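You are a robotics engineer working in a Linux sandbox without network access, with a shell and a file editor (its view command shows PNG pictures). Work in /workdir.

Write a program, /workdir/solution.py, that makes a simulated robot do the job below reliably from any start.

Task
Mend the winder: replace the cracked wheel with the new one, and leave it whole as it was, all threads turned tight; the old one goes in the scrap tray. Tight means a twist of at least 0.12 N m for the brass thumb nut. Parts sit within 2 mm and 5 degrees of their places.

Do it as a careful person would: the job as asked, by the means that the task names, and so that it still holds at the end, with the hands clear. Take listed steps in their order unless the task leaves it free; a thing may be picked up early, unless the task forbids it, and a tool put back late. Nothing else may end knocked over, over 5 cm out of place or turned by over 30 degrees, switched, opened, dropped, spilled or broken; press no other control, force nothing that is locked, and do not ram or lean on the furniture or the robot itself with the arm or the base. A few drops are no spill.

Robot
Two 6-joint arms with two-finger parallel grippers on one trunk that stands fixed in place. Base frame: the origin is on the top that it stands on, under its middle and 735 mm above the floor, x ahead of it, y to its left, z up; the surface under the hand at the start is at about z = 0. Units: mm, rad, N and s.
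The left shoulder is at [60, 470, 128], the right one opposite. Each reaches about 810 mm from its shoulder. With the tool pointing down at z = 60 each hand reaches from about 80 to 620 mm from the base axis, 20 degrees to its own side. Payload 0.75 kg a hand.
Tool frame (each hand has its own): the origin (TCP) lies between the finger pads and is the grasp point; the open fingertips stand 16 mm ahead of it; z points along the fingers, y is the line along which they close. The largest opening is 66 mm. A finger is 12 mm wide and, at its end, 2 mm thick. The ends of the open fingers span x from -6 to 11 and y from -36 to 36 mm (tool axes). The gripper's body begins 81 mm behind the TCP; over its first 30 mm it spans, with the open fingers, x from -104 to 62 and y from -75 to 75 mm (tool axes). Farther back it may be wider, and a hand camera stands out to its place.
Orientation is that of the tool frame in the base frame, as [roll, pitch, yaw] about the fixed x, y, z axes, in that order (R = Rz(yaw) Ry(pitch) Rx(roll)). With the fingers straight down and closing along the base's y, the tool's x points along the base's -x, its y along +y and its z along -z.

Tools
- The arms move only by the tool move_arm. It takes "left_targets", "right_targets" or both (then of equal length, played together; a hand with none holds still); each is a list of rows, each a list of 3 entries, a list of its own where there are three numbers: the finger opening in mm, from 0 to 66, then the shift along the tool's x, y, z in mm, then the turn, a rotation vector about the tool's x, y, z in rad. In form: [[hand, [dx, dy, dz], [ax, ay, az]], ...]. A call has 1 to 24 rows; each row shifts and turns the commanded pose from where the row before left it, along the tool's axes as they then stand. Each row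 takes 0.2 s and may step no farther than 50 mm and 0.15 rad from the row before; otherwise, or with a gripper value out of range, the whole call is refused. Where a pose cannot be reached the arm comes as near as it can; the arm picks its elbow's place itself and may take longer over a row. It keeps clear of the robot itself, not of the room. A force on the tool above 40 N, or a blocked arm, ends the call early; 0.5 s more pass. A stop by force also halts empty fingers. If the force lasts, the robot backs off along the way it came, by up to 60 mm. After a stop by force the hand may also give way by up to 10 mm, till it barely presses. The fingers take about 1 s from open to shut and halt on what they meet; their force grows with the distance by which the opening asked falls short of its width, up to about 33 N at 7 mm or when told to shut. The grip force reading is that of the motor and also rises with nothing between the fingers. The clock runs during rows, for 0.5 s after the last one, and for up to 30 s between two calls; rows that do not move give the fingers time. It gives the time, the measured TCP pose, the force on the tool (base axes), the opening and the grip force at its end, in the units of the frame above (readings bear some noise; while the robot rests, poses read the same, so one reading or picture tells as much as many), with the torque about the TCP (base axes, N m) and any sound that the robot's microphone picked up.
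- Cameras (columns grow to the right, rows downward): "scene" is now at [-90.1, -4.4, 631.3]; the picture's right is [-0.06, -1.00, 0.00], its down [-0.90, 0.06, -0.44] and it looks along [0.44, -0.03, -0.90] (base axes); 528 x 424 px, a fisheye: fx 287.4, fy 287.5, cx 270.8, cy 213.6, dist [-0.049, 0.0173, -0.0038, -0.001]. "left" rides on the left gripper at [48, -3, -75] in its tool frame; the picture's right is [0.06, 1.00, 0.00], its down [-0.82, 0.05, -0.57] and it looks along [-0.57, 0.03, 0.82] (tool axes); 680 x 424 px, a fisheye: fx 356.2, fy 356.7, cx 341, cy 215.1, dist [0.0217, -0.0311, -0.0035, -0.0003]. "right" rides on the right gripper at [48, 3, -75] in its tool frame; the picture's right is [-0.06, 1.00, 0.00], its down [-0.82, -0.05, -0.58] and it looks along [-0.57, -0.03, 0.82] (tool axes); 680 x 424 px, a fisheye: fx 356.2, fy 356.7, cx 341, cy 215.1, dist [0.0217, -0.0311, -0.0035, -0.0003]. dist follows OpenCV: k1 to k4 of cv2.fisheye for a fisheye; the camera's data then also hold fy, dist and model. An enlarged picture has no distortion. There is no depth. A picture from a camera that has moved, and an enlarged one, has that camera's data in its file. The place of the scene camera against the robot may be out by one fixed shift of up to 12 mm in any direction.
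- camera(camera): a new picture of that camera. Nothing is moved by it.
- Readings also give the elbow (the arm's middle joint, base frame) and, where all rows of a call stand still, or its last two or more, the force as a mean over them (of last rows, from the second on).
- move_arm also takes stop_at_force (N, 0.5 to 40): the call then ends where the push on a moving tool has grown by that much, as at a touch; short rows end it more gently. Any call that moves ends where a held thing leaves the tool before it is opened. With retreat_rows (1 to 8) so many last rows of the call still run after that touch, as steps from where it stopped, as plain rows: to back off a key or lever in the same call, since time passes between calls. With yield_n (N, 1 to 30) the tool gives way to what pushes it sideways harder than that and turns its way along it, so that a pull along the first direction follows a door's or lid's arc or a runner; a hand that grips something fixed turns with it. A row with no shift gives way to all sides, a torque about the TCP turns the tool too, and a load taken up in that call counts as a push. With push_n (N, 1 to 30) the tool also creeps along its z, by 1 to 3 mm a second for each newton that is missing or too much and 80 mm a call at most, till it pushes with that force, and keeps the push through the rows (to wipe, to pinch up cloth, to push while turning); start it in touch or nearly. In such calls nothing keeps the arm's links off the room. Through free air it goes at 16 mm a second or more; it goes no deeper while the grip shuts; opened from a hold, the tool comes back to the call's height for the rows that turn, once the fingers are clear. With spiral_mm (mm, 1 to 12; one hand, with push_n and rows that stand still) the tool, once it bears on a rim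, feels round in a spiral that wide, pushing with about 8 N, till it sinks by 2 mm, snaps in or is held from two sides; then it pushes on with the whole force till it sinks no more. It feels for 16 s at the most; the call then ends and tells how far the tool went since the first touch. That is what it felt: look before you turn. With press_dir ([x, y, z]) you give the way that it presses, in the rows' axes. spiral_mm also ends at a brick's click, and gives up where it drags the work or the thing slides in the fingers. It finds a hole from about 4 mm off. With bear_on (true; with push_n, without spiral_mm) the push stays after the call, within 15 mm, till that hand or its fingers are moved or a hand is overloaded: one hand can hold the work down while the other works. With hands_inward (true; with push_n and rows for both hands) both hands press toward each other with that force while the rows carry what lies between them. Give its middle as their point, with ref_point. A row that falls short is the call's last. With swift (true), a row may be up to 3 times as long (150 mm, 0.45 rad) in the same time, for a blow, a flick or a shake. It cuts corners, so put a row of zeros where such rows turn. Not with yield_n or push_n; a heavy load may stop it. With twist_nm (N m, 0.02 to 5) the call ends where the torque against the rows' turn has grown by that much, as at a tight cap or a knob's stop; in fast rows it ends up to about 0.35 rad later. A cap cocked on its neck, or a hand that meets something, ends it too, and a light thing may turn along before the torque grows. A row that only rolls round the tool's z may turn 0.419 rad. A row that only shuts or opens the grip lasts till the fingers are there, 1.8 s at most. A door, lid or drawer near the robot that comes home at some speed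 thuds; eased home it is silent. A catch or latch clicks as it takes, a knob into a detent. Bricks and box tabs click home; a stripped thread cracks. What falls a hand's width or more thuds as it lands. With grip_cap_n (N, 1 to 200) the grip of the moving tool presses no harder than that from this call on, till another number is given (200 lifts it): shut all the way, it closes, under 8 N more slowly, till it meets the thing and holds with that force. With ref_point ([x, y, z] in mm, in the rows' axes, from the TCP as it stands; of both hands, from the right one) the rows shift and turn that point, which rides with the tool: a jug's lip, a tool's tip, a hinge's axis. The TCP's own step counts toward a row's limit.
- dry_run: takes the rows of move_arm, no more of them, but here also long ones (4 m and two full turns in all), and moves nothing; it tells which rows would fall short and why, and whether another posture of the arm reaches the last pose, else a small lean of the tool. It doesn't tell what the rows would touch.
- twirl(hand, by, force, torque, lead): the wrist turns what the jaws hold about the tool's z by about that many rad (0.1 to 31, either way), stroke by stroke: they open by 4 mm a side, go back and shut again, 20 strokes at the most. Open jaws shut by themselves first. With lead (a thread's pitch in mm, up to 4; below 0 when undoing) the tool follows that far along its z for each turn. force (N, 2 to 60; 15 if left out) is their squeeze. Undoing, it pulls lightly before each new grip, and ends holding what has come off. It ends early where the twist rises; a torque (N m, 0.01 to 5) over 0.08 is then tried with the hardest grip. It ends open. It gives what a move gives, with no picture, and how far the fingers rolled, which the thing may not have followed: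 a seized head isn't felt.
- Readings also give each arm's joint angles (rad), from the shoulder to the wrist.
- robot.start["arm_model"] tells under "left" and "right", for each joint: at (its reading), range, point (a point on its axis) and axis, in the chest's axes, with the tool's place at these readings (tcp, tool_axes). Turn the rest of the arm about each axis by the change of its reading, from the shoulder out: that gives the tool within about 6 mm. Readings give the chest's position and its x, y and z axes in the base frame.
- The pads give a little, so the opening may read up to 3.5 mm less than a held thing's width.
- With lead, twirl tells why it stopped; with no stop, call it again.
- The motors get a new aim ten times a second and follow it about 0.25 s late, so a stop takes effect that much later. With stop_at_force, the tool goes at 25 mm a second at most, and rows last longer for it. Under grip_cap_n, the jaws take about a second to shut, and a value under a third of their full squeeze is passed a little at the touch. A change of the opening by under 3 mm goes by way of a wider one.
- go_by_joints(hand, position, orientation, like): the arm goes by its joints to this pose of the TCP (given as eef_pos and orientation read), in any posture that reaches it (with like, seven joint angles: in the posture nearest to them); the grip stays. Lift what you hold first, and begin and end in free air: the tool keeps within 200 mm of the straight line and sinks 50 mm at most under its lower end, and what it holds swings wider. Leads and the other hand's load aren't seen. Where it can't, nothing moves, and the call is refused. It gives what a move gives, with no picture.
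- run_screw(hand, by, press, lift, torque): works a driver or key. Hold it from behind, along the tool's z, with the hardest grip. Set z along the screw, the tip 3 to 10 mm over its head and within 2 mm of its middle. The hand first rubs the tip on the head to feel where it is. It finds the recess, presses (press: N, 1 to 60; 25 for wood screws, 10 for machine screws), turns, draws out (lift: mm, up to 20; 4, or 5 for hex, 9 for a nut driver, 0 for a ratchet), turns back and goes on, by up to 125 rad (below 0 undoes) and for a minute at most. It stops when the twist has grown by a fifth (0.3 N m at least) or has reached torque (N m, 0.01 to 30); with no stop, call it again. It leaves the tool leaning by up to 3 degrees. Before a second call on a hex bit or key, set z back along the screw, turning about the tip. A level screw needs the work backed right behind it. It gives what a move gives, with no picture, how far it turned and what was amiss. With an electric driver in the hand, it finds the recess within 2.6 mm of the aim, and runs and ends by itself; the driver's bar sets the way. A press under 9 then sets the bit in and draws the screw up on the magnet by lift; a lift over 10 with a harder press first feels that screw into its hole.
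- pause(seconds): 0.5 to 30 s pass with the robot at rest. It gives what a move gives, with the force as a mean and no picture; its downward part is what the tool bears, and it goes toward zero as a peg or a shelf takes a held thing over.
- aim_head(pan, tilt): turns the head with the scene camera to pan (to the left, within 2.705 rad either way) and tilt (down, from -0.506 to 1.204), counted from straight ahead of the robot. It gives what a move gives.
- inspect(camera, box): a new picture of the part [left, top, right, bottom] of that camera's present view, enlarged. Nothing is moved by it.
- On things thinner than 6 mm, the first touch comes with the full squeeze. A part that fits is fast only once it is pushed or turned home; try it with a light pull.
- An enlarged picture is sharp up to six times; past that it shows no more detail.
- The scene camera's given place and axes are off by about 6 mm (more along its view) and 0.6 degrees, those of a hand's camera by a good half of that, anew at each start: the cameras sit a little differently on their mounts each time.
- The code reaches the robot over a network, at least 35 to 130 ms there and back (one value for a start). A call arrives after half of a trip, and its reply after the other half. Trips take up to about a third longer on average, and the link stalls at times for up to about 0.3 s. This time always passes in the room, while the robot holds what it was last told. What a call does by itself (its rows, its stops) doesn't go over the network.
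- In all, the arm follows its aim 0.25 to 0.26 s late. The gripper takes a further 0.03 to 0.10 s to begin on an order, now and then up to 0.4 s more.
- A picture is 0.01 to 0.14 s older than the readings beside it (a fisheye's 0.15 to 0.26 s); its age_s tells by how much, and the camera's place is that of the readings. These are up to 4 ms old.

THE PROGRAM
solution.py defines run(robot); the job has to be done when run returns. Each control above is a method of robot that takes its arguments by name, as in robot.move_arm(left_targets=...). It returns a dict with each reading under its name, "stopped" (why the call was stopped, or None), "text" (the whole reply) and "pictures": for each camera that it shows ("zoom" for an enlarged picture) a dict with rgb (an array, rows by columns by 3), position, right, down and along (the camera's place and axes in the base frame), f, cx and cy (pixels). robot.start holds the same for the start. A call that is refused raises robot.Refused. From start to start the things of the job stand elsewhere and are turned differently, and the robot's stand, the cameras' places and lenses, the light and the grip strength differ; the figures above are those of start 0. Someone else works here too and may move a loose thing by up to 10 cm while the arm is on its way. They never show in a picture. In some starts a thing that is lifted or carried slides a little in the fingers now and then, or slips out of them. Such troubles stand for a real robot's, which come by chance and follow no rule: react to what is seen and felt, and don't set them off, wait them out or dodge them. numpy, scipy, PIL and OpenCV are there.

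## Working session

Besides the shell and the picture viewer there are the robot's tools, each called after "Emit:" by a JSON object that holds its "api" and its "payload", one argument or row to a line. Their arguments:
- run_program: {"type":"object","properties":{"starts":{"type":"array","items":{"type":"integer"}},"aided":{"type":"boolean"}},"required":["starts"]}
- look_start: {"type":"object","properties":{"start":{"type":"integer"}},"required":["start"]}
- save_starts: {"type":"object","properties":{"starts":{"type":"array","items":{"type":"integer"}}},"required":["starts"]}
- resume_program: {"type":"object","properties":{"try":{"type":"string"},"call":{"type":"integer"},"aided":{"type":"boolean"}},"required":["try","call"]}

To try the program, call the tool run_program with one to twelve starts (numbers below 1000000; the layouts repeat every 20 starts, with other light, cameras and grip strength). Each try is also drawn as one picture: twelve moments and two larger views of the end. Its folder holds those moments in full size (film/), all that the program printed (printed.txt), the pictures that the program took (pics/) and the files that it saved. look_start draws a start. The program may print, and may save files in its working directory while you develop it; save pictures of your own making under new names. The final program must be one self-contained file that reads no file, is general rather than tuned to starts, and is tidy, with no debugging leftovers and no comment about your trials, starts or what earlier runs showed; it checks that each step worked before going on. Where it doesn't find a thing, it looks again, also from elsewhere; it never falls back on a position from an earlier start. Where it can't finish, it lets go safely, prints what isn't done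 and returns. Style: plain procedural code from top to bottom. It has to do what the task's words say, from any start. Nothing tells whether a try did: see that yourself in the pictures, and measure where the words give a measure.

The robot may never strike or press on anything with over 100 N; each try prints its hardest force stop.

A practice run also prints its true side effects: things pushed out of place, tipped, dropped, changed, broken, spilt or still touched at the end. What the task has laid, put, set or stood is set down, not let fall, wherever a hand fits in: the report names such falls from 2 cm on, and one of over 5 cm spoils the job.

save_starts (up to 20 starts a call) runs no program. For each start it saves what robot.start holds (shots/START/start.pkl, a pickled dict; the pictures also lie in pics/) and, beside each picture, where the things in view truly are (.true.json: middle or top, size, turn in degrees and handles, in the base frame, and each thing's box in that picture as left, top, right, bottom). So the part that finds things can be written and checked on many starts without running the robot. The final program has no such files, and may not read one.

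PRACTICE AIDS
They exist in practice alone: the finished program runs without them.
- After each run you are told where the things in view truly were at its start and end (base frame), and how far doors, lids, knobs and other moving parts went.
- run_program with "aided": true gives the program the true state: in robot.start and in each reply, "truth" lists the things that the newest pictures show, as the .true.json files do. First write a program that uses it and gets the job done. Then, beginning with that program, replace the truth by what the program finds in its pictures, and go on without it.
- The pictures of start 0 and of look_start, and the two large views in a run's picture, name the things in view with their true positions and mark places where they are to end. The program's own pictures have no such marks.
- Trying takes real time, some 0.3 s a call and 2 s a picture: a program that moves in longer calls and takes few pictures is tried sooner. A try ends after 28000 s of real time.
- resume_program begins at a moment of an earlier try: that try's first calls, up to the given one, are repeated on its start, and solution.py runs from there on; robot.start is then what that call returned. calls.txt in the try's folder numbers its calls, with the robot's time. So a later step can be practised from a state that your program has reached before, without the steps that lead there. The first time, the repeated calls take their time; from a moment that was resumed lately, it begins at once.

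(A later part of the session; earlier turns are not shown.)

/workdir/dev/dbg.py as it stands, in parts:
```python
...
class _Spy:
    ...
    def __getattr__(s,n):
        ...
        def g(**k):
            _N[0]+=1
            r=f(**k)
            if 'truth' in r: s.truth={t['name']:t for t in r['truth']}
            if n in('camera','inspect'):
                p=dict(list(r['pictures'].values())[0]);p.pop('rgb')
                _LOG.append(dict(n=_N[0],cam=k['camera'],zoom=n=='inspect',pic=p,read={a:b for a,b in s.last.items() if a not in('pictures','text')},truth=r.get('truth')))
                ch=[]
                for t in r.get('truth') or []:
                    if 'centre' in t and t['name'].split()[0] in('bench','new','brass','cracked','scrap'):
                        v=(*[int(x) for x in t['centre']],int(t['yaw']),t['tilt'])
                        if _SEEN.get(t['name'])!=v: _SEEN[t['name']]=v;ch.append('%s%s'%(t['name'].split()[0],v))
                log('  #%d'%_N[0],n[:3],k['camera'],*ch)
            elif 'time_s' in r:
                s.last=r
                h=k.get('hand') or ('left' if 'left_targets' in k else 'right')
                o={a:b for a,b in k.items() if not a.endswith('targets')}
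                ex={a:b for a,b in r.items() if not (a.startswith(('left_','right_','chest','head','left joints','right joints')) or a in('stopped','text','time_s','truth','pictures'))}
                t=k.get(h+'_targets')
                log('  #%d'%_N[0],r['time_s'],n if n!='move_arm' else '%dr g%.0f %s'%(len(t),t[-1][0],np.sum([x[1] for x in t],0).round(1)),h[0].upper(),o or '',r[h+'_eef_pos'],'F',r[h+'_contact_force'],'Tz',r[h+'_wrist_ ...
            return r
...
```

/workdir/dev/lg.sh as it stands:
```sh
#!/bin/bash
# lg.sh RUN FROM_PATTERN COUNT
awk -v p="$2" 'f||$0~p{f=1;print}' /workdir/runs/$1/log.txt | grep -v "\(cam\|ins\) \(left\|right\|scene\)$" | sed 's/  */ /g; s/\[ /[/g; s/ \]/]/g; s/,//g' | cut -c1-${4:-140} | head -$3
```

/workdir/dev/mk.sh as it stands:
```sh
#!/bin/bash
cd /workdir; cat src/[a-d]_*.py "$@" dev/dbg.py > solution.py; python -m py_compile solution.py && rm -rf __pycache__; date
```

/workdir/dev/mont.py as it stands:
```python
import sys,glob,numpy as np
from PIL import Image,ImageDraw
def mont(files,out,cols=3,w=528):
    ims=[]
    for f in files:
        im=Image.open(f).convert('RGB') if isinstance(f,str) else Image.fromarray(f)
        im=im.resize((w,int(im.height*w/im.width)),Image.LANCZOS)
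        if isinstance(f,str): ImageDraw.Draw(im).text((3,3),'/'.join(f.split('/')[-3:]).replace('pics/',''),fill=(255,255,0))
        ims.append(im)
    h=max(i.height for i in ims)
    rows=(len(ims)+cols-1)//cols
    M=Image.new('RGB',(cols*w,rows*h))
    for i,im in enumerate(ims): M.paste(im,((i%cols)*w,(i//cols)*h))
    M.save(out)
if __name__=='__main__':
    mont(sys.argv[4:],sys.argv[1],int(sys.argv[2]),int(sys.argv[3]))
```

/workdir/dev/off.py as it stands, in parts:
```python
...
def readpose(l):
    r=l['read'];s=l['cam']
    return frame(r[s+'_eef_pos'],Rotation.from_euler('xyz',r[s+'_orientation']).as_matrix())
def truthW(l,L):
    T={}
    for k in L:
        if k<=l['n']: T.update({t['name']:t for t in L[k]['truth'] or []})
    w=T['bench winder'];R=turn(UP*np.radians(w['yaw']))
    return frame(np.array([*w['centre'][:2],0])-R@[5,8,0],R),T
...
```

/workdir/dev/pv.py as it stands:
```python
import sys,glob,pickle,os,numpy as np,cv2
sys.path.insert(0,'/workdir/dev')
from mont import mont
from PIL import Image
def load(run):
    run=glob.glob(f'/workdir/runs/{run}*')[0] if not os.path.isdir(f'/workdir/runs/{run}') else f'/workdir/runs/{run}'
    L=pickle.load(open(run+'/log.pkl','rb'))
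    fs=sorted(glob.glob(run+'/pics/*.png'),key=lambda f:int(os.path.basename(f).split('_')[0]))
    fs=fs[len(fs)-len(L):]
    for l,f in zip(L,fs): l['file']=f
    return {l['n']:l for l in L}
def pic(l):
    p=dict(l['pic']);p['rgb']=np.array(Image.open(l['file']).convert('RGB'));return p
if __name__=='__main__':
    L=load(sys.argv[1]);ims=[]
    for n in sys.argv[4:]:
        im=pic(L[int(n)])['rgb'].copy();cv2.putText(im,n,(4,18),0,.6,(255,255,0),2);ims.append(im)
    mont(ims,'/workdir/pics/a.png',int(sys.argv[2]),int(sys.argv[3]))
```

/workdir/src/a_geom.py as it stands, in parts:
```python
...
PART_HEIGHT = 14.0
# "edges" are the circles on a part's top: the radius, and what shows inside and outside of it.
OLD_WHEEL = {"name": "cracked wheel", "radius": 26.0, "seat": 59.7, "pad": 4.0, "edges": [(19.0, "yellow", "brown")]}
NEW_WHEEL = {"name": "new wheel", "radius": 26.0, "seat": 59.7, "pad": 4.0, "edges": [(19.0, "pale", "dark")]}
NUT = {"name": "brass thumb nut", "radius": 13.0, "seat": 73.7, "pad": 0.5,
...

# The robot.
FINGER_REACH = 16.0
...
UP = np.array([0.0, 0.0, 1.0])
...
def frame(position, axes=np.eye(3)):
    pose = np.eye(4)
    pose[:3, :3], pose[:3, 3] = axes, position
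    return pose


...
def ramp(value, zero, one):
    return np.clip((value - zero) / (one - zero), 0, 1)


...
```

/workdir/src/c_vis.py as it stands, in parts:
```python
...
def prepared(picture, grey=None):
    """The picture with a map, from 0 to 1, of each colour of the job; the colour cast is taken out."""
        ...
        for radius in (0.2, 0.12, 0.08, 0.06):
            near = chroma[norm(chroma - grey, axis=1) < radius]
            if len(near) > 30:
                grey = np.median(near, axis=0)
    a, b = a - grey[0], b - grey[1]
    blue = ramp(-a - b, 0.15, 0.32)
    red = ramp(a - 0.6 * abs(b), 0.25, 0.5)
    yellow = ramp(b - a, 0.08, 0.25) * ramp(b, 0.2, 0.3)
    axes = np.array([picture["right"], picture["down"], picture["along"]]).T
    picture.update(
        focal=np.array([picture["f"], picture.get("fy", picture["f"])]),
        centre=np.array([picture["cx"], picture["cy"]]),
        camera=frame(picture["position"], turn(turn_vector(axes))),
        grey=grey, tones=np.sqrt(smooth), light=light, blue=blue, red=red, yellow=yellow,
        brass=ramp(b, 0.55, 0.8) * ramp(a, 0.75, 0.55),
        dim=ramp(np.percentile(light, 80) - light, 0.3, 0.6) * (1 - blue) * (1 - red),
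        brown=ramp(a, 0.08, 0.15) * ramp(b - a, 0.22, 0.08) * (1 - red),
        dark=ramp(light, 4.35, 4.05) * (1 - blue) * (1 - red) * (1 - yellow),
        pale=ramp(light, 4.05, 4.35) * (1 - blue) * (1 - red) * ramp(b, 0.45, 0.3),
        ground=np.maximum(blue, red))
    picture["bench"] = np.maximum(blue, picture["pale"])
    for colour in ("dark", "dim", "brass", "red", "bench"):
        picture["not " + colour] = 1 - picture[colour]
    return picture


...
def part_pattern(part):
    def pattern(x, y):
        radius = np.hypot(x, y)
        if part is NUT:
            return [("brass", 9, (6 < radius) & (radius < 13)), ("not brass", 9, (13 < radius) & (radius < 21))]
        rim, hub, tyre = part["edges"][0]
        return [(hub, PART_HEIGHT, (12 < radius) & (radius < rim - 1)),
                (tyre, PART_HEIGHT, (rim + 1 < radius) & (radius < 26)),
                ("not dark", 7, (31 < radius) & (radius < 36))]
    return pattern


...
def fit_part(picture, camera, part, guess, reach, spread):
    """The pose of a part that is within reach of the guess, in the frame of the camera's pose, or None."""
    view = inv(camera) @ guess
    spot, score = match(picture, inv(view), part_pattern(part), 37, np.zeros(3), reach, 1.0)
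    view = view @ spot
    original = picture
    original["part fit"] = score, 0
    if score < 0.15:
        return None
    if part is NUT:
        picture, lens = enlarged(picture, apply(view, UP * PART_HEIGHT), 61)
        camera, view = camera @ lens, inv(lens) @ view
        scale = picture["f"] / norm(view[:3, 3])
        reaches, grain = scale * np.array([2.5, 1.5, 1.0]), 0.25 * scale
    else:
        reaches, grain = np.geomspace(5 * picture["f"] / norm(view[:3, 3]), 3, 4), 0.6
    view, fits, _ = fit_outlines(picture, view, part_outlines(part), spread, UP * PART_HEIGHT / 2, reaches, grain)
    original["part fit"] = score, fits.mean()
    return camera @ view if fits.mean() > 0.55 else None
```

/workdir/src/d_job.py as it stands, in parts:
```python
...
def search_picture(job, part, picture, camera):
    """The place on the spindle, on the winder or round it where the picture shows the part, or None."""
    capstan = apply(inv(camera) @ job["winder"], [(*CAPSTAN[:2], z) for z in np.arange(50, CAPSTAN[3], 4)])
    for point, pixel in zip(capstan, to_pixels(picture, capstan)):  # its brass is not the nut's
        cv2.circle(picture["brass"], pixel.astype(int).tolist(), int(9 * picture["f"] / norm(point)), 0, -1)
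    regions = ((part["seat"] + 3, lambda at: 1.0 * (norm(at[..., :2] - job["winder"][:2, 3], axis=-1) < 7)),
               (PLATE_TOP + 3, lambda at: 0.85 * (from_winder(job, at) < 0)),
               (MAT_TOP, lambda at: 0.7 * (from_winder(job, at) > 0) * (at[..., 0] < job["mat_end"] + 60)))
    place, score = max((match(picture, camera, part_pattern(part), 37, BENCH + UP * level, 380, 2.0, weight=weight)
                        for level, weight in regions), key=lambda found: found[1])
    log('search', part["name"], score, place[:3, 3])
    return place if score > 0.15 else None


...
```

```bash
cd /workdir && cat > /tmp/t7.py <<'E'
import sys;sys.path.insert(0,'/workdir/dev')
from off import *
ims=[]
for run,n in(('014_start19',11),('014_start8',11)):
    L=load(run);p=prepared(pic(L[n]),prepared(pic(L[n-1]))['grey'])
    ims+=[p['rgb'],np.uint8(np.dstack([p['dark'],p['pale'],p['brass']])*255)]
mont(ims,'/workdir/pics/a.png',2,528)
E
python /tmp/t7.py
```

```text
(no output)
```

View /workdir/pics/a.png

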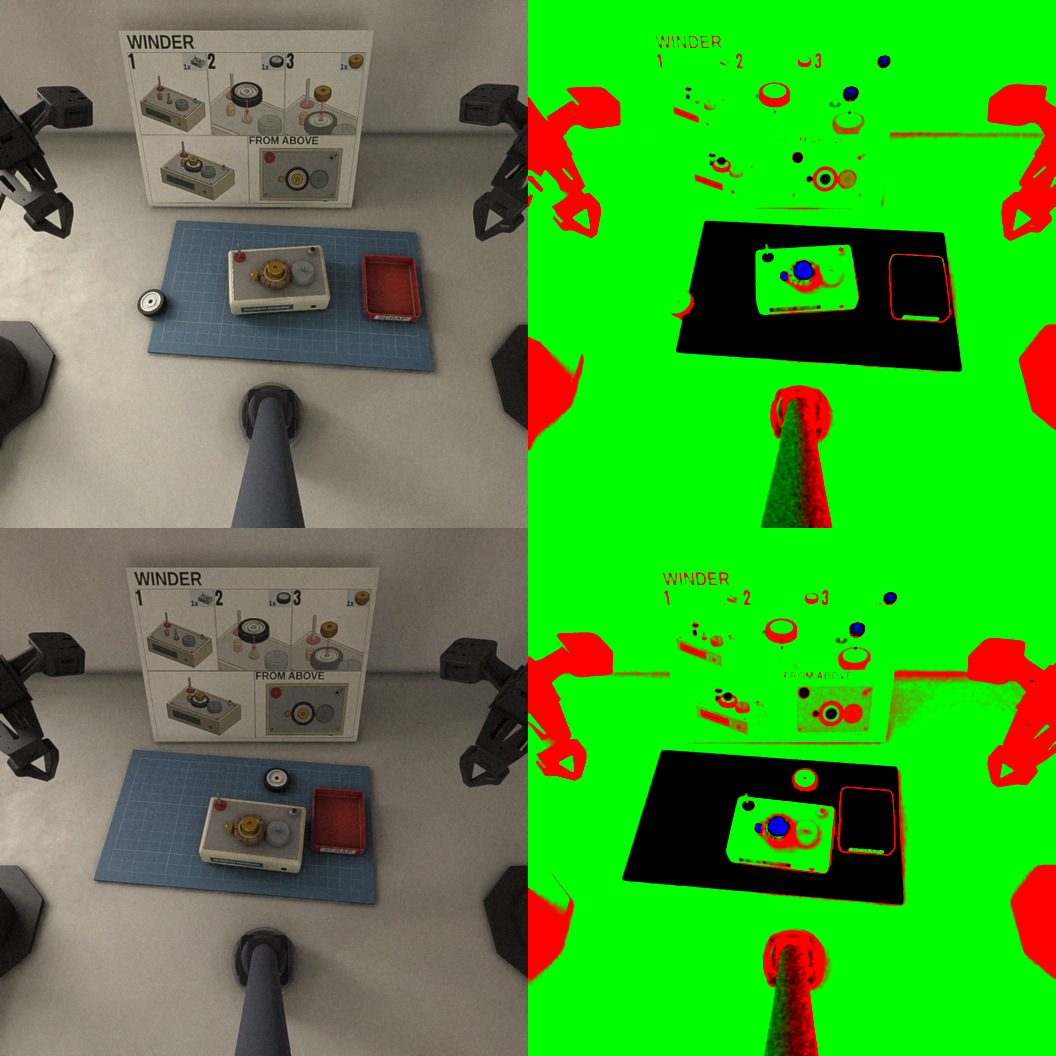

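```bash
cd /workdir && python - <<'E'
p='src/c_vis.py';s=open(p).read()
s=s.replace('''        dark=ramp(light, 4.35, 4.05) * (1 - blue) * (1 - red) * (1 - yellow),
''','''        black=ramp(shade, 0.6, 0.9) * (1 - blue) * (1 - red) * (1 - yellow),
        white=ramp(shade, 0.65, 0.4) * (1 - blue) * (1 - red) * (1 - yellow),
''')
s=s.replace('''    axes = np.array([picture["right"]''','''    shade = cv2.dilate(light, np.ones((51, 51))) - light
    axes = np.array([picture["right"]''')
s=s.replace('("dark", "dim", "brass"','("black", "dim", "brass"').replace('("not dark", 7','("not black", 7')
open(p,'w').write(s)
p='src/a_geom.py';s=open(p).read()
s=s.replace('(19.0, "pale", "dark")','(19.0, "white", "black")')
open(p,'w').write(s)
E
python /tmp/t6.py | sed 's/  */ /g' | awk -F'|' '{split($1,a," ");print a[1],a[2],$3,$4}' | awk 'NR%2==1'
cat > /tmp/t8.py <<'E'
import sys;sys.path.insert(0,'/workdir/dev')
from off import *
for run in('013_start5','013_start14','013_start0','013_start10'):
    L=load(run);s=run
    for n,l in L.items():
        if l['zoom'] or l['cam']=='scene' or n<140:continue
        W,T=truthW(l,L);c=np.array([t for k,t in T.items() if k.startswith('new')][0]['centre'])
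        if norm(c[:2]-readpose(l)[:2,3])>40 or n%3:continue
        p=dict(prepared(pic(l)),source=l['cam'])
        P=fit_part(p,p['camera'],NEW_WHEEL,frame(c-UP*7),35,[15,15,15,.15,.15,1e-3])
        s+=' %d:%.2f/%.2f'%(n,*p['part fit'])
    print(s)
E
python /tmp/t8.py
```

```text
013_start5 159:0.79/1.00 171:0.44/1.00 177:0.46/1.00 186:0.45/1.00 192:0.46/1.00 210:0.47/1.00 216:0.40/1.00 246:0.34/0.77 249:0.23/0.17 309:0.26/0.16
013_start14 141:0.88/1.00 147:0.59/1.00 159:0.55/1.00 162:0.54/1.00 165:0.54/1.00 168:0.47/1.00 204:0.20/0.11 216:0.20/0.13 219:0.20/0.13 222:0.20/0.13 225:0.20/0.12 228:0.19/0.13 231:0.19/0.09 234:0.19/0.10 237:0.23/0.25 255:0.21/0.05 264:0.21/0.12 279:0.25/0.21 285:0.21/0.20 294:0.22/0.68 336:0.23/0.13 354:0.28/0.19
013_start0 156:0.83/1.00 159:0.77/1.00 252:0.21/0.11 273:0.21/0.09 276:0.21/0.12 279:0.22/0.11 282:0.22/0.11 285:0.23/0.16
013_start10 150:0.81/1.00 162:0.41/1.00 174:0.37/1.00 195:0.34/1.00 198:0.41/1.00 231:0.21/0.15 249:0.22/0.13 276:0.21/0.15 294:0.23/0.14 312:0.22/0.11 324:0.21/0.13Traceback (most recent call last):
  File "/tmp/t6.py", line 16, in <module>
    q=dict(p);col={'brass':'brass','cracked':'yellow','new':'dark'}[name];q[col]=p[col].copy();pt=apply(inv(p['camera']),c)
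                                                                                 ~^^^^^
KeyError: 'dark'
```

```bash
cd /workdir && sed -i "s/'new':'dark'/'new':'black'/" /tmp/t6.py; python /tmp/t6.py | sed 's/  */ /g' | awk -F'|' '{split($1,a," ");print a[1],a[2],$4}' | awk 'NR%2==1'
```

```text
013_start0 7  0.57/0.15 [-4 -3 0]
013_start10 7  0.57/0.14 [-3 2 0]
013_start14 7  0.60/0.18 [-3 1 0]
013_start16 7  0.53/0.13 [-3 -2 0]
013_start5 7  0.55/0.15 [ 0 -1 0]
014_start10 11  0.57/0.15 [-3 2 0]
014_start10 231  0.58/0.14 [-2 1 0]
014_start16 11  0.53/0.12 [-3 -2 0]
014_start16 199  0.54/0.13 [-3 -1 0]
014_start19 11  0.45/0.22 [-1 0 1]
014_start19 209  0.44/0.22 [-1 0 1]
014_start2 11  0.59/0.16 [ 0 -1 0]
014_start2 222  0.59/0.16 [ 0 -1 0]
014_start7 11  0.51/0.19 [-1 -1 0]
014_start7 245  0.49/0.18 [-1 -1 0]
014_start8 11  0.50/0.21 [-2 2 0]
014_start8 205  0.49/0.25 [-4 1 0]
```

```bash
cd /workdir && python - <<'E'
p='src/c_vis.py';s=open(p).read()
a=s.index("        rim, hub, tyre = part");b=s.index("    return pattern\n")
s=s[:a]+'''        hub, tyre = (12 < radius) & (radius < 18), (20 < radius) & (radius < 25)
        if part is OLD_WHEEL:
            return [("yellow", PART_HEIGHT, hub), ("brown", PART_HEIGHT, tyre)]
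        return [("white", PART_HEIGHT, hub), ("not black", 7, (31 < radius) & (radius < 36)),
                *(("black", PART_HEIGHT, tyre & (way > 0.7 * radius)) for way in (x, y, -x, -y))]
'''+s[b:]
open(p,'w').write(s)
E
python /tmp/t6.py | sed 's/  */ /g' | awk -F'|' '{split($1,a," ");print a[1],a[2],$3,$4}' | awk 'NR%2==1'; python /tmp/t8.py | cut -c1-150
```

```text
013_start0 7  0.64/0.00 [-4 -1 4]   0.34/0.00 [-4 -3 0]
013_start10 7  0.72/0.00 [-4 1 4]   0.41/0.01 [-3 2 0]
013_start14 7  0.74/0.02 [-3 0 4]   0.46/0.01 [-3 1 0]
013_start16 7  0.67/0.03 [-3 -1 4]   0.28/0.01 [-3 -2 0]
013_start5 7  0.69/0.00 [-2 -1 4]   0.35/0.01 [ 0 -1 0]
014_start10 11  0.72/0.00 [-2 1 4]   0.39/0.01 [-3 2 0]
014_start10 231  0.82/0.07 [-2 0 4]   0.41/0.01 [-2 1 0]
014_start16 11  0.66/0.03 [-3 -1 4]   0.28/0.01 [-3 -2 0]
014_start16 199  0.74/0.03 [-4 0 4]   0.29/0.01 [-3 -1 0]
014_start19 11  0.78/0.00 [-3 0 4]   0.20/0.01 [-1 -2 1]
014_start19 209  0.82/0.04 [-3 0 4]   0.17/0.02 [-3 -2 1]
014_start2 11  0.70/0.02 [-3 -1 4]   0.42/0.00 [ 0 -1 0]
014_start2 222  0.81/0.05 [-3 -1 4]   0.41/0.00 [ 0 -1 0]
014_start7 11  0.75/0.00 [-1 0 4]   0.32/0.00 [-1 -1 0]
014_start7 245  0.87/0.04 [-3 -1 4]   0.29/0.00 [-1 -1 0]
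014_start8 11  0.84/0.01 [-2 0 4]   0.25/0.01 [-4 2 0]
014_start8 205  0.88/0.06 [-2 0 4]   0.22/0.01 [-4 1 0]
013_start5 159:0.86/1.00 171:0.43/1.00 177:0.49/1.00 186:0.45/1.00 192:0.47/1.00 210:0.47/1.00 216:0.39/1.00 246:0.07/0.00 249:0.02/0.00 309:0.17/0.68
013_start14 141:0.92/1.00 147:0.62/1.00 159:0.55/1.00 162:0.55/1.00 165:0.56/1.00 168:0.46/1.00 204:0.03/0.00 216:0.03/0.00 219:0.03/0.00 222:0.03/0.0
013_start0 156:0.91/1.00 159:0.84/1.00 252:0.02/0.00 273:0.02/0.00 276:0.02/0.00 279:0.02/0.00 282:0.02/0.00 285:0.03/0.00
013_start10 150:0.84/1.00 162:0.41/1.00 174:0.38/1.00 195:0.34/1.00 198:0.41/1.00 231:0.05/0.00 249:0.06/0.00 276:0.07/0.00 294:0.07/0.00 312:0.07/0.0
```

```bash
cd /workdir && python - <<'E'
p='src/a_geom.py';s=open(p).read()
a=s.index('# "edges" are');b=s.index("# The robot.")
s=s[:a]+'''# "pad" is where along the tool's x it is held, "match" the least score of its colours that counts, and
# "edges" are the circles on its top: the radius, and what shows inside and outside of it.
OLD_WHEEL = {"name": "cracked wheel", "radius": 26.0, "seat": 59.7, "pad": 4.0, "match": 0.15,
             "edges": [(19.0, "yellow", "brown")]}
NEW_WHEEL = {"name": "new wheel", "radius": 26.0, "seat": 59.7, "pad": 4.0, "match": 0.05,
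             "edges": [(19.0, "white", "black")]}
NUT = {"name": "thumb nut", "radius": 13.0, "seat": 73.7, "pad": 0.5, "match": 0.15,
       "edges": [(3.2, "rough", "smooth"), (12.0, "smooth", "rough")]}

'''+s[b:]
open(p,'w').write(s)
p='src/c_vis.py';s=open(p).read()
s=s.replace('if score < 0.15:','if score < part["match"]:')
open(p,'w').write(s)
p='src/d_job.py';s=open(p).read()
s=s.replace('score > 0.15 else','score > part["match"] else')
open(p,'w').write(s)
E
dev/mk.sh
```

```text
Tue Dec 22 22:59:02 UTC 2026
```

Emit:
{"api": "run_program", "payload": {
  "starts": [16,19,8,2],
  "aided": true
}}

```text
start 16: the program ran to its end; ended at 264 s after 216 calls; force stops 5, the hardest at 43 N; side effects: none; picture: runs/015_start16/film.png
truly, at the start (base frame, mm): bench winder middle [368.0, 63.0, 51.0], turned -97.0 degrees; new wheel middle [244.0, 132.0, 13.0], turned -73.0 degrees; brass thumb nut middle [360.0, 69.0, 81.0], turned -97.0 degrees; cracked wheel middle [360.0, 69.0, 66.0], turned -97.0 degrees; scrap top [301.0, -146.0, 10.0], turned -95.0 degrees; scrap tray middle [301.0, -146.0, 18.0], turned -95.0 degrees; winder project board middle [312.0, 29.0, 3.0], turned -95.0 degrees; winder leaflet middle [597.0, -4.0, 133.0], turned -90.0 degrees
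truly, at the end (base frame, mm): bench winder middle [369.0, 62.0, 51.0], turned -97.0 degrees; new wheel middle [244.0, 132.0, 13.0], turned -73.0 degrees; brass thumb nut middle [348.0, 127.0, 62.0], turned -79.0 degrees; cracked wheel middle [362.0, 68.0, 66.0], turned -97.0 degrees; scrap top [301.0, -146.0, 10.0], turned -95.0 degrees; scrap tray middle [301.0, -146.0, 18.0], turned -95.0 degrees; winder project board middle [313.0, 28.0, 3.0], turned -95.0 degrees
Setback: stopped in row 4 (left hand): the force on the tool passed its limit at 42 N (the readings are from after the stop); the commanded pose is now the measured one
Setback: stopped in row 4 (left hand): the force on the tool passed its limit at 40 N (the readings are from after the stop); the commanded pose is now the measured one
Setback: stopped in row 5 (left hand): the force on the tool passed its limit at 43 N (the readings are from after the stop); the commanded pose is now the measured one
Setback: stopped in row 5 (left hand): the force on the tool passed its limit at 41 N (the readings are from after the stop); the commanded pose is now the measured one
Setback: stopped in row 5 (left hand): the force on the tool passed its limit at 40 N (the readings are from after the stop); the commanded pose is now the measured one
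Not done: scrap_old_wheel

start 19: the program ran to its end; ended at 513 s after 439 calls; force stops 0; side effects: none; picture: runs/015_start19/film.png
truly, at the start (base frame, mm): bench winder middle [236.0, -10.0, 51.0], turned -86.0 degrees; new wheel middle [198.0, 214.0, 12.0], turned 170.0 degrees; brass thumb nut middle [228.0, -6.0, 81.0], turned -86.0 degrees; cracked wheel middle [228.0, -6.0, 66.0], turned -86.0 degrees; scrap top [229.0, -212.0, 10.0], turned -93.0 degrees; winder leaflet middle [520.0, 46.0, 133.0], turned -90.0 degrees; scrap tray middle [229.0, -212.0, 18.0], turned -93.0 degrees; winder project board middle [234.0, -37.0, 3.0], turned -93.0 degrees
truly, at the end (base frame, mm): bench winder middle [231.0, -5.0, 51.0], turned -90.0 degrees; new wheel middle [223.0, 0.0, 66.0], turned 158.0 degrees; brass thumb nut middle [223.0, 0.0, 81.0], turned -14.0 degrees; cracked wheel middle [226.0, -212.0, 17.0], turned -39.0 degrees; scrap top [229.0, -211.0, 10.0], turned -93.0 degrees; scrap tray middle [229.0, -211.0, 18.0], turned -93.0 degrees; winder project board middle [234.0, -36.0, 3.0], turned -93.0 degrees; winder leaflet middle [520.0, 46.0, 133.0], turned -90.0 degrees
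undo [-0.29, -0.27, -0.32, -0.3, -0.29, -0.26, -0.24, -0.2, -0.2, -0.17, -0.16, -0.14]

start 8: the program ran to its end; ended at 575 s after 512 calls; force stops 0; side effects: none; picture: runs/015_start8/film.png
truly, at the start (base frame, mm): bench winder middle [211.0, 18.0, 51.0], turned -97.0 degrees; new wheel middle [336.0, -24.0, 13.0], turned 28.0 degrees; brass thumb nut middle [204.0, 24.0, 81.0], turned -97.0 degrees; cracked wheel middle [204.0, 24.0, 66.0], turned -97.0 degrees; scrap top [245.0, -133.0, 10.0], turned -95.0 degrees; scrap tray middle [245.0, -133.0, 18.0], turned -95.0 degrees; winder project board middle [256.0, 41.0, 3.0], turned -95.0 degrees; winder leaflet middle [534.0, 19.0, 133.0], turned -90.0 degrees
truly, at the end (base frame, mm): bench winder middle [203.0, 24.0, 51.0], turned -105.0 degrees; new wheel middle [197.0, 31.0, 66.0], turned 8.0 degrees; brass thumb nut middle [196.0, 31.0, 81.0], turned -76.0 degrees; cracked wheel middle [247.0, -130.0, 17.0], turned -61.0 degrees; scrap top [248.0, -131.0, 10.0], turned -95.0 degrees; scrap tray middle [248.0, -131.0, 18.0], turned -95.0 degrees; winder project board middle [256.0, 41.0, 3.0], turned -95.0 degrees; winder leaflet middle [534.0, 19.0, 133.0], turned -90.0 degrees
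undo [-0.25, -0.28, -0.26, -0.23, -0.23, -0.17, -0.13, -0.07, -0.03, -0.24, -0.26, -0.28]

start 2: the program ran to its end; ended at 579 s after 534 calls; force stops 0; side effects: none; picture: runs/015_start2/film.png
truly, at the start (base frame, mm): bench winder middle [218.0, -11.0, 51.0], turned -118.0 degrees; new wheel middle [195.0, 179.0, 13.0], turned -36.0 degrees; brass thumb nut middle [214.0, -3.0, 81.0], turned -118.0 degrees; cracked wheel middle [214.0, -3.0, 66.0], turned -118.0 degrees; scrap top [240.0, -197.0, 10.0], turned -97.0 degrees; scrap tray middle [240.0, -197.0, 18.0], turned -97.0 degrees; winder project board middle [255.0, -23.0, 3.0], turned -97.0 degrees; winder leaflet middle [543.0, -78.0, 133.0], turned -90.0 degrees
truly, at the end (base frame, mm): bench winder middle [215.0, -9.0, 51.0], turned -119.0 degrees; new wheel middle [210.0, -1.0, 66.0], turned 144.0 degrees; brass thumb nut middle [210.0, -1.0, 81.0], turned -102.0 degrees; cracked wheel middle [234.0, -196.0, 17.0], turned -77.0 degrees; scrap top [239.0, -197.0, 10.0], turned -97.0 degrees; scrap tray middle [239.0, -197.0, 18.0], turned -97.0 degrees; winder project board middle [254.0, -23.0, 3.0], turned -97.0 degrees; winder leaflet middle [543.0, -78.0, 133.0], turned -90.0 degrees
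Setback: stopped in row 12 (left hand): the held thing left the tool; the commanded pose is now the measured one
Setback: stopped in row 4 (left hand): the held thing left the tool; the commanded pose is now the measured one
Setback: the thumb nut does not come up
undo [-0.19, -0.17, -0.17, -0.16, -0.08, -0.21, -0.21, -0.26, -0.29, -0.27, -0.28, -0.2]
```

```bash
cd /workdir; dev/lg.sh 015_start16 "STEP scrap" 32 130; echo; grep -n "twist\|UNDO" runs/015_start19/log.txt | sed 's/  */ /g; s/,//g' | cut -c1-330
```

```text
CHECKPOINT 131 STEP scrap_old_wheel
 #132 146.20 6r g36 [-0.4 0.7 -23.9] L [346.2 131.3 112.1] F [0.1 0.0 -3.6] Tz 0.02 w 36.00 0.10 
 #133 147.60 4r g36 [-2.4 2.2 -45.4] L [347.6 129.5 157.9] F [-1.0 -0.2 -3.3] Tz -0.05 w 36.00 0.00 
 #134 150.00 9r g66 [178.9 79.6 -58.2] L [237.4 288.2 226.7] F [2.3 -4.4 2.6] Tz 0.07 w 65.80 0.00 
 #135 150.80 1r g66 [0. 0. 0.] L [237.3 288.4 226.6] F [2.8 -4.2 1.9] Tz 0.02 w 65.80 0.10 
 #136 151.90 aim_head R {'pan': 0.0 'tilt': 1.1} [228.2 -304.0 220.9] F [0.2 1.4 -0.6] Tz -0.01 w 66.10 0.00 
survey 0.03 0.85 [330. 108.] -122.80 [297. -138.]
search cracked wheel 0.65 [356. 78. 58.]
plan 1.34 left 0.45 160.74
 #139 156.90 14r g66 [-172. -129.4 123.7] L [329.7 81.3 131.9] F [-3.0 6.1 -1.2] Tz -0.02 w 65.80 0.00 
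 LOC FAIL 8 1.6/22 tcp [19.4 -0.5 132.2] tilt [-6.6 22.9] yaw -75 jump [0. 0. 0.]
see cra [0.93 1.] [12.28 33.04 58.89] [0.03 0.36]
 #141 158.40 3r g66 [-7.7 0.7 17.5] L [341.2 73.5 119.5] F [-2.4 6.2 -0.5] Tz 0.02 w 65.80 0.20 
 LOC FAIL 14 2.5/21 tcp [19.2 13.5 119.9] tilt [-6.4 24.] yaw -75 jump [0. 0. 0.]
see cra [0.93 1.] [12.19 33.23 58.49] [0.18 0.3]
 #143 160.40 6r g66 [4.1 2.3 28.4] L [352.1 69.0 99.6] F [-0.6 -0.8 2.2] Tz -0.01 w 65.80 0.00 
 LOC FAIL 6 1.2/22 tcp [16.6 25.2 100.1] tilt [-6. 24.8] yaw -74 jump [0. 0. 0.]
see cra [0.91 0.97] [12.24 32.69 58.82] [0.27 0.33]
 #145 162.60 7r g66 [2.3 0.7 20.5] L [356.8 67.7 90.1] F [-9.6 11.2 15.7] Tz 0.05 w 66.10 0.10 
 #146 164.20 5r g66 [6.2 2.3 11.9] L [357.0 67.6 90.0] F [-12.8 14.4 25.8] Tz 0.21 w 66.10 0.40 
 #147 165.60 4r g66 [3.5 1.3 11.] L [356.9 67.4 90.1] F [-0.7 0.3 1.1] Tz -0.09 w 66.10 0.50 stopped in row 4 (left hand): the for
SETBACK stopped in row 4 (left hand): the force on the tool passed its limit at 42 N (the readings are from after the stop); the c
CHECKPOINT 147 STEP scrap_old_wheel
 #148 168.10 9r g66 [-18.5 -1.5 -32.9] L [356.2 67.1 115.7] F [-0.2 -0.2 -4.0] Tz 0.00 w 65.80 0.00 {'stops so far': '1 the hardes
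 #149 169.50 4r g66 [-21. 1.3 -37.2] L [357.5 68.0 158.0] F [-0.9 0.1 -3.9] Tz 0.04 w 65.80 0.10 {'stops so far': '1 the hardest a
 #150 172.30 11r g66 [194.6 128.8 -107.8] L [236.9 287.2 228.3] F [2.5 -3.0 1.8] Tz 0.04 w 65.80 0.00 {'stops so far': '1 the hard
 #151 173.10 1r g66 [0. 0. 0.] L [236.5 287.6 228.2] F [2.0 -2.6 1.2] Tz 0.09 w 65.80 0.10 {'stops so far': '1 the hardest at 42 N
 #152 174.20 aim_head R {'pan': 0.0 'tilt': 1.1} [228.2 -304.0 220.9] F [-0.1 0.0 -0.7] Tz -0.01 w 66.10 0.20 {'stops so far': '1 
 #153 cam scene bench(368 62 51 -97 0) cracked(361 68 66 -97 0)
survey 0.03 0.85 [330. 108.] -122.80 [297. -138.]
search cracked wheel 0.64 [356. 78. 58.]
plan 1.36 left 0.45 160.74

408: #289 328.30 7r g16 [0. 0. 0.] L {'twist_nm': 0.15} [227.6 -3.2 99.0] F [-0.3 1.9 0.6] Tz 0.10 w 24.80 29.70 
426: #303 343.90 13r g16 [0. 0. 0.] L {'twist_nm': 0.15} [224.3 -1.6 97.6] F [-1.0 3.4 0.3] Tz 0.10 w 24.50 29.00 
446: #319 361.60 13r g16 [0. 0. 0.] L {'twist_nm': 0.15} [225.2 -2.2 97.8] F [1.3 -3.6 -0.2] Tz 0.07 w 24.80 30.60 
463: #332 376.00 13r g16 [0. 0. 0.] L {'twist_nm': 0.15} [222.7 1.0 97.6] F [1.4 -4.3 -0.6] Tz 0.09 w 24.50 28.70 
475: #340 387.10 13r g16 [0. 0. 0.] L {'twist_nm': 0.15} [223.4 0.3 97.6] F [0.2 -2.7 0.0] Tz 0.10 w 24.80 30.40 
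490: #351 399.60 13r g16 [0. 0. 0.] L {'twist_nm': 0.15} [223.0 1.9 97.0] F [3.5 -8.7 0.2] Tz 0.11 w 24.10 27.80 
507: #364 418.70 24r g16 [0. 0. 0.] L {'twist_nm': 0.15} [222.4 2.1 97.4] F [0.2 -0.2 -0.5] Tz 0.11 w 24.80 28.60 
508: #365 424.10 24r g16 [0. 0. 0.] L {'twist_nm': 0.15} [222.9 1.6 97.0] F [-1.6 1.2 0.2] Tz 0.11 w 24.80 28.50 
509: #366 425.10 2r g16 [0. 0. 0.] L {'twist_nm': 0.15} [222.9 1.6 97.0] F [-1.5 4.6 0.4] Tz 0.07 w 24.80 28.00 
523: #376 438.90 24r g16 [0. 0. 0.] L {'twist_nm': 0.15} [222.4 1.6 96.5] F [-1.7 5.1 0.0] Tz 0.13 w 24.10 27.70 
524: #377 444.40 24r g16 [0. 0. 0.] L {'twist_nm': 0.15} [222.2 2.0 96.4] F [0.0 0.9 3.0] Tz 0.08 w 24.10 27.70 
525: #378 445.60 3r g16 [0. 0. 0.] L {'twist_nm': 0.15} [222.3 2.0 96.4] F [0.0 -0.3 2.7] Tz 0.14 w 24.10 28.00 
543: #392 460.30 24r g16 [0. 0. 0.] L {'twist_nm': 0.15} [222.7 2.0 98.9] F [1.1 -1.6 2.9] Tz -0.29 w 24.10 26.30 stopped in row 7 (left hand): the torque grew by the amount asked; the commanded pose is now the measured one {'stopped in row 7 (left hand)': 'the torque grew by the amount asked; the commanded pose is now the measu
545:twist -0.37
548:twist 0.10
551:twist 0.18
554:twist 0.35
571:UNDO TEST
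```

```bash
cd /workdir && sed -i "s/r\['stopped'\] or '',ex or '')/(r['stopped'] or '')[11:70],{a:b for a,b in ex.items() if 'stop' not in a} or '')/" dev/dbg.py; for s in 8 2; do tac runs/015_start$s/log.txt | awk '/nut on/{exit}{print}' | tac | grep "twist\|UNDO\|brass\|see" | sed 's/  */ /g; s/,//g; s/\[0. 0. 0.\] . {.twist_nm.: 0.15}//; s/see thu \[[^]]*\]/see/' | cut -c1-90 | tail -32; echo; done
```

```text
 #395 435.40 13r g16  [197.1 23.9 94.0] F [-1.5 2.1 0.6] Tz 0.11 w 24.40 28.00 
 #398 cam left bench(209 17 51 -100 0) new(202 23 66 13 0) brass(201 24 84 7 0)
see [-0.05 -0.29 77.21] [-0.25 0.06]
see [-0.13 -0.11 77.15] [-0.4 0.02]
 #407 449.30 13r g16  [193.1 27.9 93.5] F [0.1 -2.4 1.9] Tz 0.09 w 24.90 28.40 
 #410 cam left bench(206 20 51 -102 0) new(200 26 66 11 0) brass(199 26 83 81 0)
see [-0.56 -0.65 76.39] [-0.19 -0.14]
see [-0.2 -0.75 76.39] [-0.16 0. ]
 #425 469.60 13r g16  [191.7 31.0 95.9] F [-1.1 0.5 -0.1] Tz 0.10 w 24.40 27.90 
 #428 cam left bench(204 23 51 -104 0) new(198 30 66 9 0) brass(197 30 82 156 0)
see [-0.58 -0.46 75.62] [-0.19 -0.15]
see [-0.29 -0.45 75.73] [-0.26 -0.07]
 #436 483.60 24r g16  [192.8 31.3 94.1] F [0.4 -4.5 -0.1] Tz 0.13 w 24.90 28.00 
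 #437 489.00 24r g16  [192.5 31.6 93.8] F [-1.0 -1.2 -0.6] Tz 0.10 w 24.90 28.10 
 #438 490.30 3r g16  [192.5 31.7 93.8] F [-0.1 -1.2 0.9] Tz 0.10 w 24.90 27.80 
 #441 cam left bench(203 25 51 -105 0) new(197 31 66 8 0) brass(196 31 81 -130 0)
see [-0.76 0.05 74.84] [-0.35 -0.22]
see [-0.35 -0.29 75.11] [-0.37 -0.2 ]
 #451 506.30 24r g16  [192.5 31.9 95.8] F [-1.0 2.4 0.3] Tz 0.08 w 24.40 27.70 
 #452 511.70 24r g16  [193.0 31.4 95.6] F [-1.0 1.2 -0.1] Tz 0.10 w 24.40 27.70 
 #453 512.90 3r g16  [192.9 31.1 95.6] F [-1.1 2.3 -1.1] Tz 0.09 w 24.40 27.10 
 #456 cam left brass(196 31 81 -56 0)
see [-0.44 -0.51 74.04] [-0.18 -0.19]
see [-0.24 -0.49 74.13] [-0.26 -0.08]
 #466 526.80 24r g16  [192.3 31.4 94.9] F [0.7 -1.5 1.9] Tz -0.15 w 24.40 26.90 stopped in
twist -0.19
twist 0.25
 #471 cam left brass(196 31 81 -83 0)
see [-0.5 -0.1 73.72] [-0.36 0.08]
see [-0.53 -0.09 73.7 ] [-0.31 0.04]
see [-0.53 -0.53 73.83] [-0.29 -0.18]
UNDO TEST

see [-0.72 -0.94 77.06] [-0.1 0. ]
see [-0.3 -0.68 77.12] [-0.31 0.22]
 #433 462.70 13r g16  [205.6 -11.3 96.0] F [-2.4 5.5 -1.0] Tz 0.07 w 24.30 27.60 
 #436 cam left brass(211 -1 83 38 0)
see [-1.08 -0.86 76.25] [-0.27 0.02]
see [ 0.11 -0.29 76.3 ] [-0.33 0.33]
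 #445 475.40 13r g16  [205.7 -11.3 95.9] F [-0.1 0.0 0.0] Tz 0.05 w 24.80 28.50 
 #448 cam left new(211 -1 66 144 180) brass(210 -1 82 111 0)
see [ 0.18 -0.97 75.56] [0.01 0.28]
see [-0.02 -1.04 75.63] [-0.15 0.17]
 #458 491.00 24r g16  [206.0 -11.1 94.7] F [2.2 -2.7 -0.5] Tz 0.09 w 24.30 27.10 
 #459 496.40 24r g16  [205.7 -11.0 94.4] F [1.8 -3.8 -0.3] Tz 0.04 w 24.30 27.20 
 #460 497.60 3r g16  [205.7 -11.0 94.4] F [1.5 -4.4 -0.7] Tz 0.09 w 24.30 27.20 
 #463 cam left bench(215 -9 51 -120 0) new(210 -1 66 144 180) brass(210 -1 81 -174 0)
see [-0.85 -0.29 74.75] [-0.3 0.21]
see [ 0.06 -0.36 74.77] [-0.34 0.31]
 #471 511.90 24r g16  [205.4 -10.6 96.5] F [-0.5 -0.1 1.0] Tz 0.09 w 24.80 28.50 
 #472 517.30 24r g16  [205.8 -11.1 96.1] F [-0.9 1.0 -0.5] Tz 0.08 w 24.80 28.90 
 #473 518.50 3r g16  [205.8 -11.1 96.1] F [-1.3 1.4 -0.4] Tz 0.27 w 24.80 28.60 
 #476 cam left new(211 -1 66 144 180) brass(210 -1 81 -100 0)
see [-0.07 -0.38 73.85] [-0.15 0.37]
see [-0.36 -0.44 74.02] [-0.25 0.36]
 #484 528.10 24r g16  [205.6 -10.7 96.6] F [0.6 -0.9 0.3] Tz -0.25 w 24.30 27.50 stopped i
twist -0.29
twist 0.17
twist 0.17
twist 0.21
 #493 cam left brass(210 -1 81 -113 0)
see [-0.38 -0.53 73.96] [-0.01 0.24]
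see [-0.38 -0.53 73.97] [-0.05 0.23]
see [ 0.07 -1.01 73.89] [-0.12 0.3 ]
UNDO TEST
```

```bash
cd /workdir && awk '/STEP fit_new/{f=1} /nut on/{exit} f' runs/015_start2/log.txt | grep "STEP\|SETB\|new(\|brass(\|plan\|search\|stopped\|held\|LOC" | sed 's/  */ /g; s/,//g' | cut -c1-130
```

```text
CHECKPOINT 197 STEP fit_new_wheel
search new wheel 0.43 [186. 190. 6.]
plan 0.53 left 0.00 112.30
 #212 cam left new(194 182 20 -35 1)
held [0.88 1. ] [ 3.89 0.07 19.01] [-0.32 -0.01] at [-153.2 -99.57 13.31]
 #215 231.00 17r g42 [-178.7 -12.2 16. ] L [202.2 50.7 112.9] F [2.1 -6.1 -0.2] Tz -0.01 w 41.90 0.10 stopped in row 12 (left hand
SETBACK stopped in row 12 (left hand): the held thing left the tool; the commanded pose is now the measured one
CHECKPOINT 216 STEP fit_new_wheel
 #222 cam scene new(156 103 13 166 180)
search new wheel 0.47 [146. 114. 6.]
plan 0.53 left 0.00 108.02
 #241 cam left new(154 106 19 165 179)
held [0.91 1. ] [ 4.28 0.07 18.64] [-0.08 -0.05] at [ -67.41 -100.07 11.99]
 #245 cam left new(209 -1 102 146 180)
held [0.78 1. ] [ 4.28 0.06 18.64] [-0.08 -0.02] at [ 0.54 -3.27 95.99]
 #247 cam left new(212 -2 98 146 179)
held [0.78 1. ] [ 4.3 0.06 18.64] [-0.13 -0.05] at [-0.39 -0.29 92.38]
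 #249 cam left new(213 -3 86 146 179)
held [0.72 1. ] [ 4.31 0.06 18.64] [-0.13 -0.04] at [ 0.54 1.36 80.49]
 #251 cam left new(213 -3 80 147 179)
held [0.7 1. ] [ 4.31 0.06 18.64] [-0.13 -0.04] at [ 0.48 1.39 74.68]
held [0.7 1. ] [ 4.31 0.06 18.64] [-0.15 -0.05] at [ 0.92 1.09 74.7 ]
 #266 cam left new(212 -3 80 147 179)
held [0.69 1. ] [ 4.3 0.06 18.65] [-0.15 -0.04] at [ 1.1 0.85 74.69]
 #273 cam left new(212 -2 76 146 179)
held [0.71 1. ] [ 4.31 0.07 18.64] [-0.15 -0.05] at [-0.51 0.01 70.62]
 #275 cam left new(213 -2 66 146 179)
held [0.67 1. ] [ 4.31 0.06 18.64] [-0.15 -0.03] at [-0.19 0.11 60.32]
 #277 cam left new(213 -2 66 146 180)
CHECKPOINT 277 STEP put_nut_on
search thumb nut 0.43 [214. 70. 58.]
plan 0.51 left 0.00 109.98
 #303 cam left brass(224 60 68 -100 1)
 LOC FAIL 76 2.3/15 tcp [-51.9 -10.4 71.3] tilt [0.1 0. ] yaw -131 jump [0. 0. 0.]
held [0.87 1. ] [ 1.67 0.22 17.65] [1.04 0.29] at [-53.08 -11.45 53.69]
 #307 331.80 6r g16 [-44.6 -31.3 9. ] L [220.0 40.6 126.8] F [2.5 -8.9 0.9] Tz 0.01 w 16.20 0.10 stopped in row 4 (left hand): the
SETBACK stopped in row 4 (left hand): the held thing left the tool; the commanded pose is now the measured one
CHECKPOINT 308 STEP put_nut_on
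 #314 cam scene brass(218 59 62 -106 0)
search thumb nut 0.43 [208. 70. 58.]
plan 0.51 left 0.00 109.10
 #332 cam left brass(217 61 66 -106 1)
held [0.89 1. ] [-0.26 0.36 19. ] [-0.07 -0.41] at [-51.91 -18.34 52.02]
SETBACK the thumb nut does not come up
CHECKPOINT 338 STEP put_nut_on
 #344 cam scene brass(215 66 62 -107 0)
search thumb nut 0.43 [206. 76. 58.]
plan 0.51 left 0.00 109.16
 #362 cam left brass(213 68 67 -108 1)
 LOC FAIL 115 1.8/12 tcp [-61.3 -32.3 79.4] tilt [-0. -1.4] yaw -131 jump [0. 0. 0.]
held [0.94 1. ] [ 0.14 0.41 18.01] [ 0.38 -0.59] at [-61.65 -32.55 61.38]
 #367 cam left brass(214 -1 103 -111 1)
held [0.92 1. ] [ 0.17 0.35 18.01] [ 0.22 -0.47] at [-1.3 0.76 96.59]
 #374 cam left brass(213 -3 99 -110 0)
held [0.93 1. ] [ 0.34 0.08 18.09] [ 0.17 -0.39] at [ 0.64 0.85 92.42]
 #379 cam left brass(212 -2 87 -110 0)
held [0.92 1. ] [ 0.24 0.38 18.18] [-0.05 -0.61] at [ 0.24 0.2 79.91]
```

```bash
cd /workdir && python dev/pv.py 015_start2 2 640 212 241 303 332; dev/lg.sh 015_start2 "#316 " 30 125
```

```text
 #316 344.80 14r g40 [-194.1 -139.5 76.4] L [211.5 58.9 151.4] F [-2.6 5.6 -2.2] Tz 0.04 w 40.00 0.30 
 loc 162 0.8/7 tcp [-60.8 -32.3 149.9] tilt [-3.6 -0.9] yaw -129 jump [-6. 9.2 6.7]
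see thu [0.83 0.99] [-55.44 -23.13 54.19] [-1.23 -0.22]
 #319 346.60 5r g40 [-8.4 4.2 34.1] L [216.5 46.3 122.6] F [-0.6 -0.2 3.1] Tz 0.07 w 40.00 0.00 
 loc 151 0.8/5 tcp [-53. -21.1 122.] tilt [0.3 0.5] yaw -132 jump [1.3 0.4 1.4]
see thu [0.93 1.] [-55.78 -23.41 55.03] [-0.67 -0.16]
 #322 348.70 6r g40 [3.6 -0.4 29.9] L [215.8 49.2 93.0] F [-0.2 -1.0 1.4] Tz -0.02 w 40.00 0.00 
 loc 145 0.4/4 tcp [-55.5 -23. 92.9] tilt [0.3 0.2] yaw -132 jump [0.1 0.2 0.5]
see thu [0.93 1.] [-55.85 -24.12 55.87] [-0.65 -0.4]
 #325 350.70 6r g40 [0.3 -3.1 17.9] L [215.5 48.8 75.2] F [0.5 -0.9 2.5] Tz -0.01 w 40.00 0.10 
 loc 148 0.3/3 tcp [-55.7 -22.9 75.5] tilt [0.5 -0.3] yaw -132 jump [0.4 0.5 0.4]
see thu [0.89 1.] [-56.09 -24.33 56.23] [-0.3 -0.46]
 #328 351.80 1r g40 [-0.3 -0. -4.3] L [215.0 50.2 74.9] F [-0.4 2.3 -0.1] Tz -0.02 w 40.00 0.20 
 #329 352.50 1r g40 [-1.2 -0.7 -0.1] L [214.2 49.6 75.0] F [-0.5 1.1 -0.3] Tz 0.06 w 40.00 0.00 
 #330 353.70 1r g16 [0. 0. 0.] L [214.3 49.9 75.0] F [-1.4 4.2 0.4] Tz 0.01 w 24.80 29.00 
 #331 355.70 7r g16 [-2.3 0.5 -15.7] L [213.6 51.7 78.7] F [-0.5 -0.6 -3.5] Tz 0.00 w 24.80 29.10 
 #332 cam left brass(217 61 66 -106 1)
 loc 113 0.5/8 tcp [-52.4 -18.7 71.] tilt [1.6 -0.3] yaw -134 jump [4.1 -7.9 -8.2]
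held [0.89 1.] [-0.26 0.36 19.] [-0.07 -0.41] at [-51.91 -18.34 52.02]
 #334 357.40 4r g16 [9.2 -2.5 -1.7] L [211.5 57.0 84.7] F [3.3 -4.2 -2.7] Tz -0.04 w 24.80 29.20 
SETBACK the thumb nut does not come up
 #335 359.50 8r g16 [-2. 2.1 -40.5] L [211.0 58.4 120.6] F [0.0 -0.2 -4.1] Tz 0.00 w 24.80 29.00 
 #336 360.30 1r g16 [-0.2 -1.5 -2.2] L [210.8 58.1 122.9] F [0.5 0.0 -4.4] Tz 0.05 w 24.80 28.90 
 #337 363.70 14r g16 [3. -1.8 51.3] L [211.5 55.5 87.5] F [-0.9 -0.6 1.8] Tz 0.06 w 24.80 29.30 
 #338 364.60 1r g36 [0. 0. 0.] L [211.0 55.6 86.8] F [0.0 1.0 1.2] Tz 0.01 w 35.80 0.00 
CHECKPOINT 338 STEP put_nut_on
 #339 366.80 8r g36 [-2.1 2. -36.9] L [209.8 59.3 109.6] F [0.6 -0.3 -3.0] Tz 0.00 w 35.80 0.10 
 #340 368.40 5r g36 [-3.9 1.9 -57.2] L [210.3 55.8 166.7] F [1.1 -0.3 -3.4] Tz -0.04 w 35.80 0.10 
 #341 371.10 11r g66 [198.7 128.5 -57.7] L [229.6 290.7 229.8] F [2.2 -4.0 1.9] Tz 0.07 w 65.90 0.00 
 #342 371.90 1r g66 [0. 0. 0.] L [229.8 291.2 229.9] F [3.1 -3.5 1.8] Tz 0.07 w 65.90 0.20 
```

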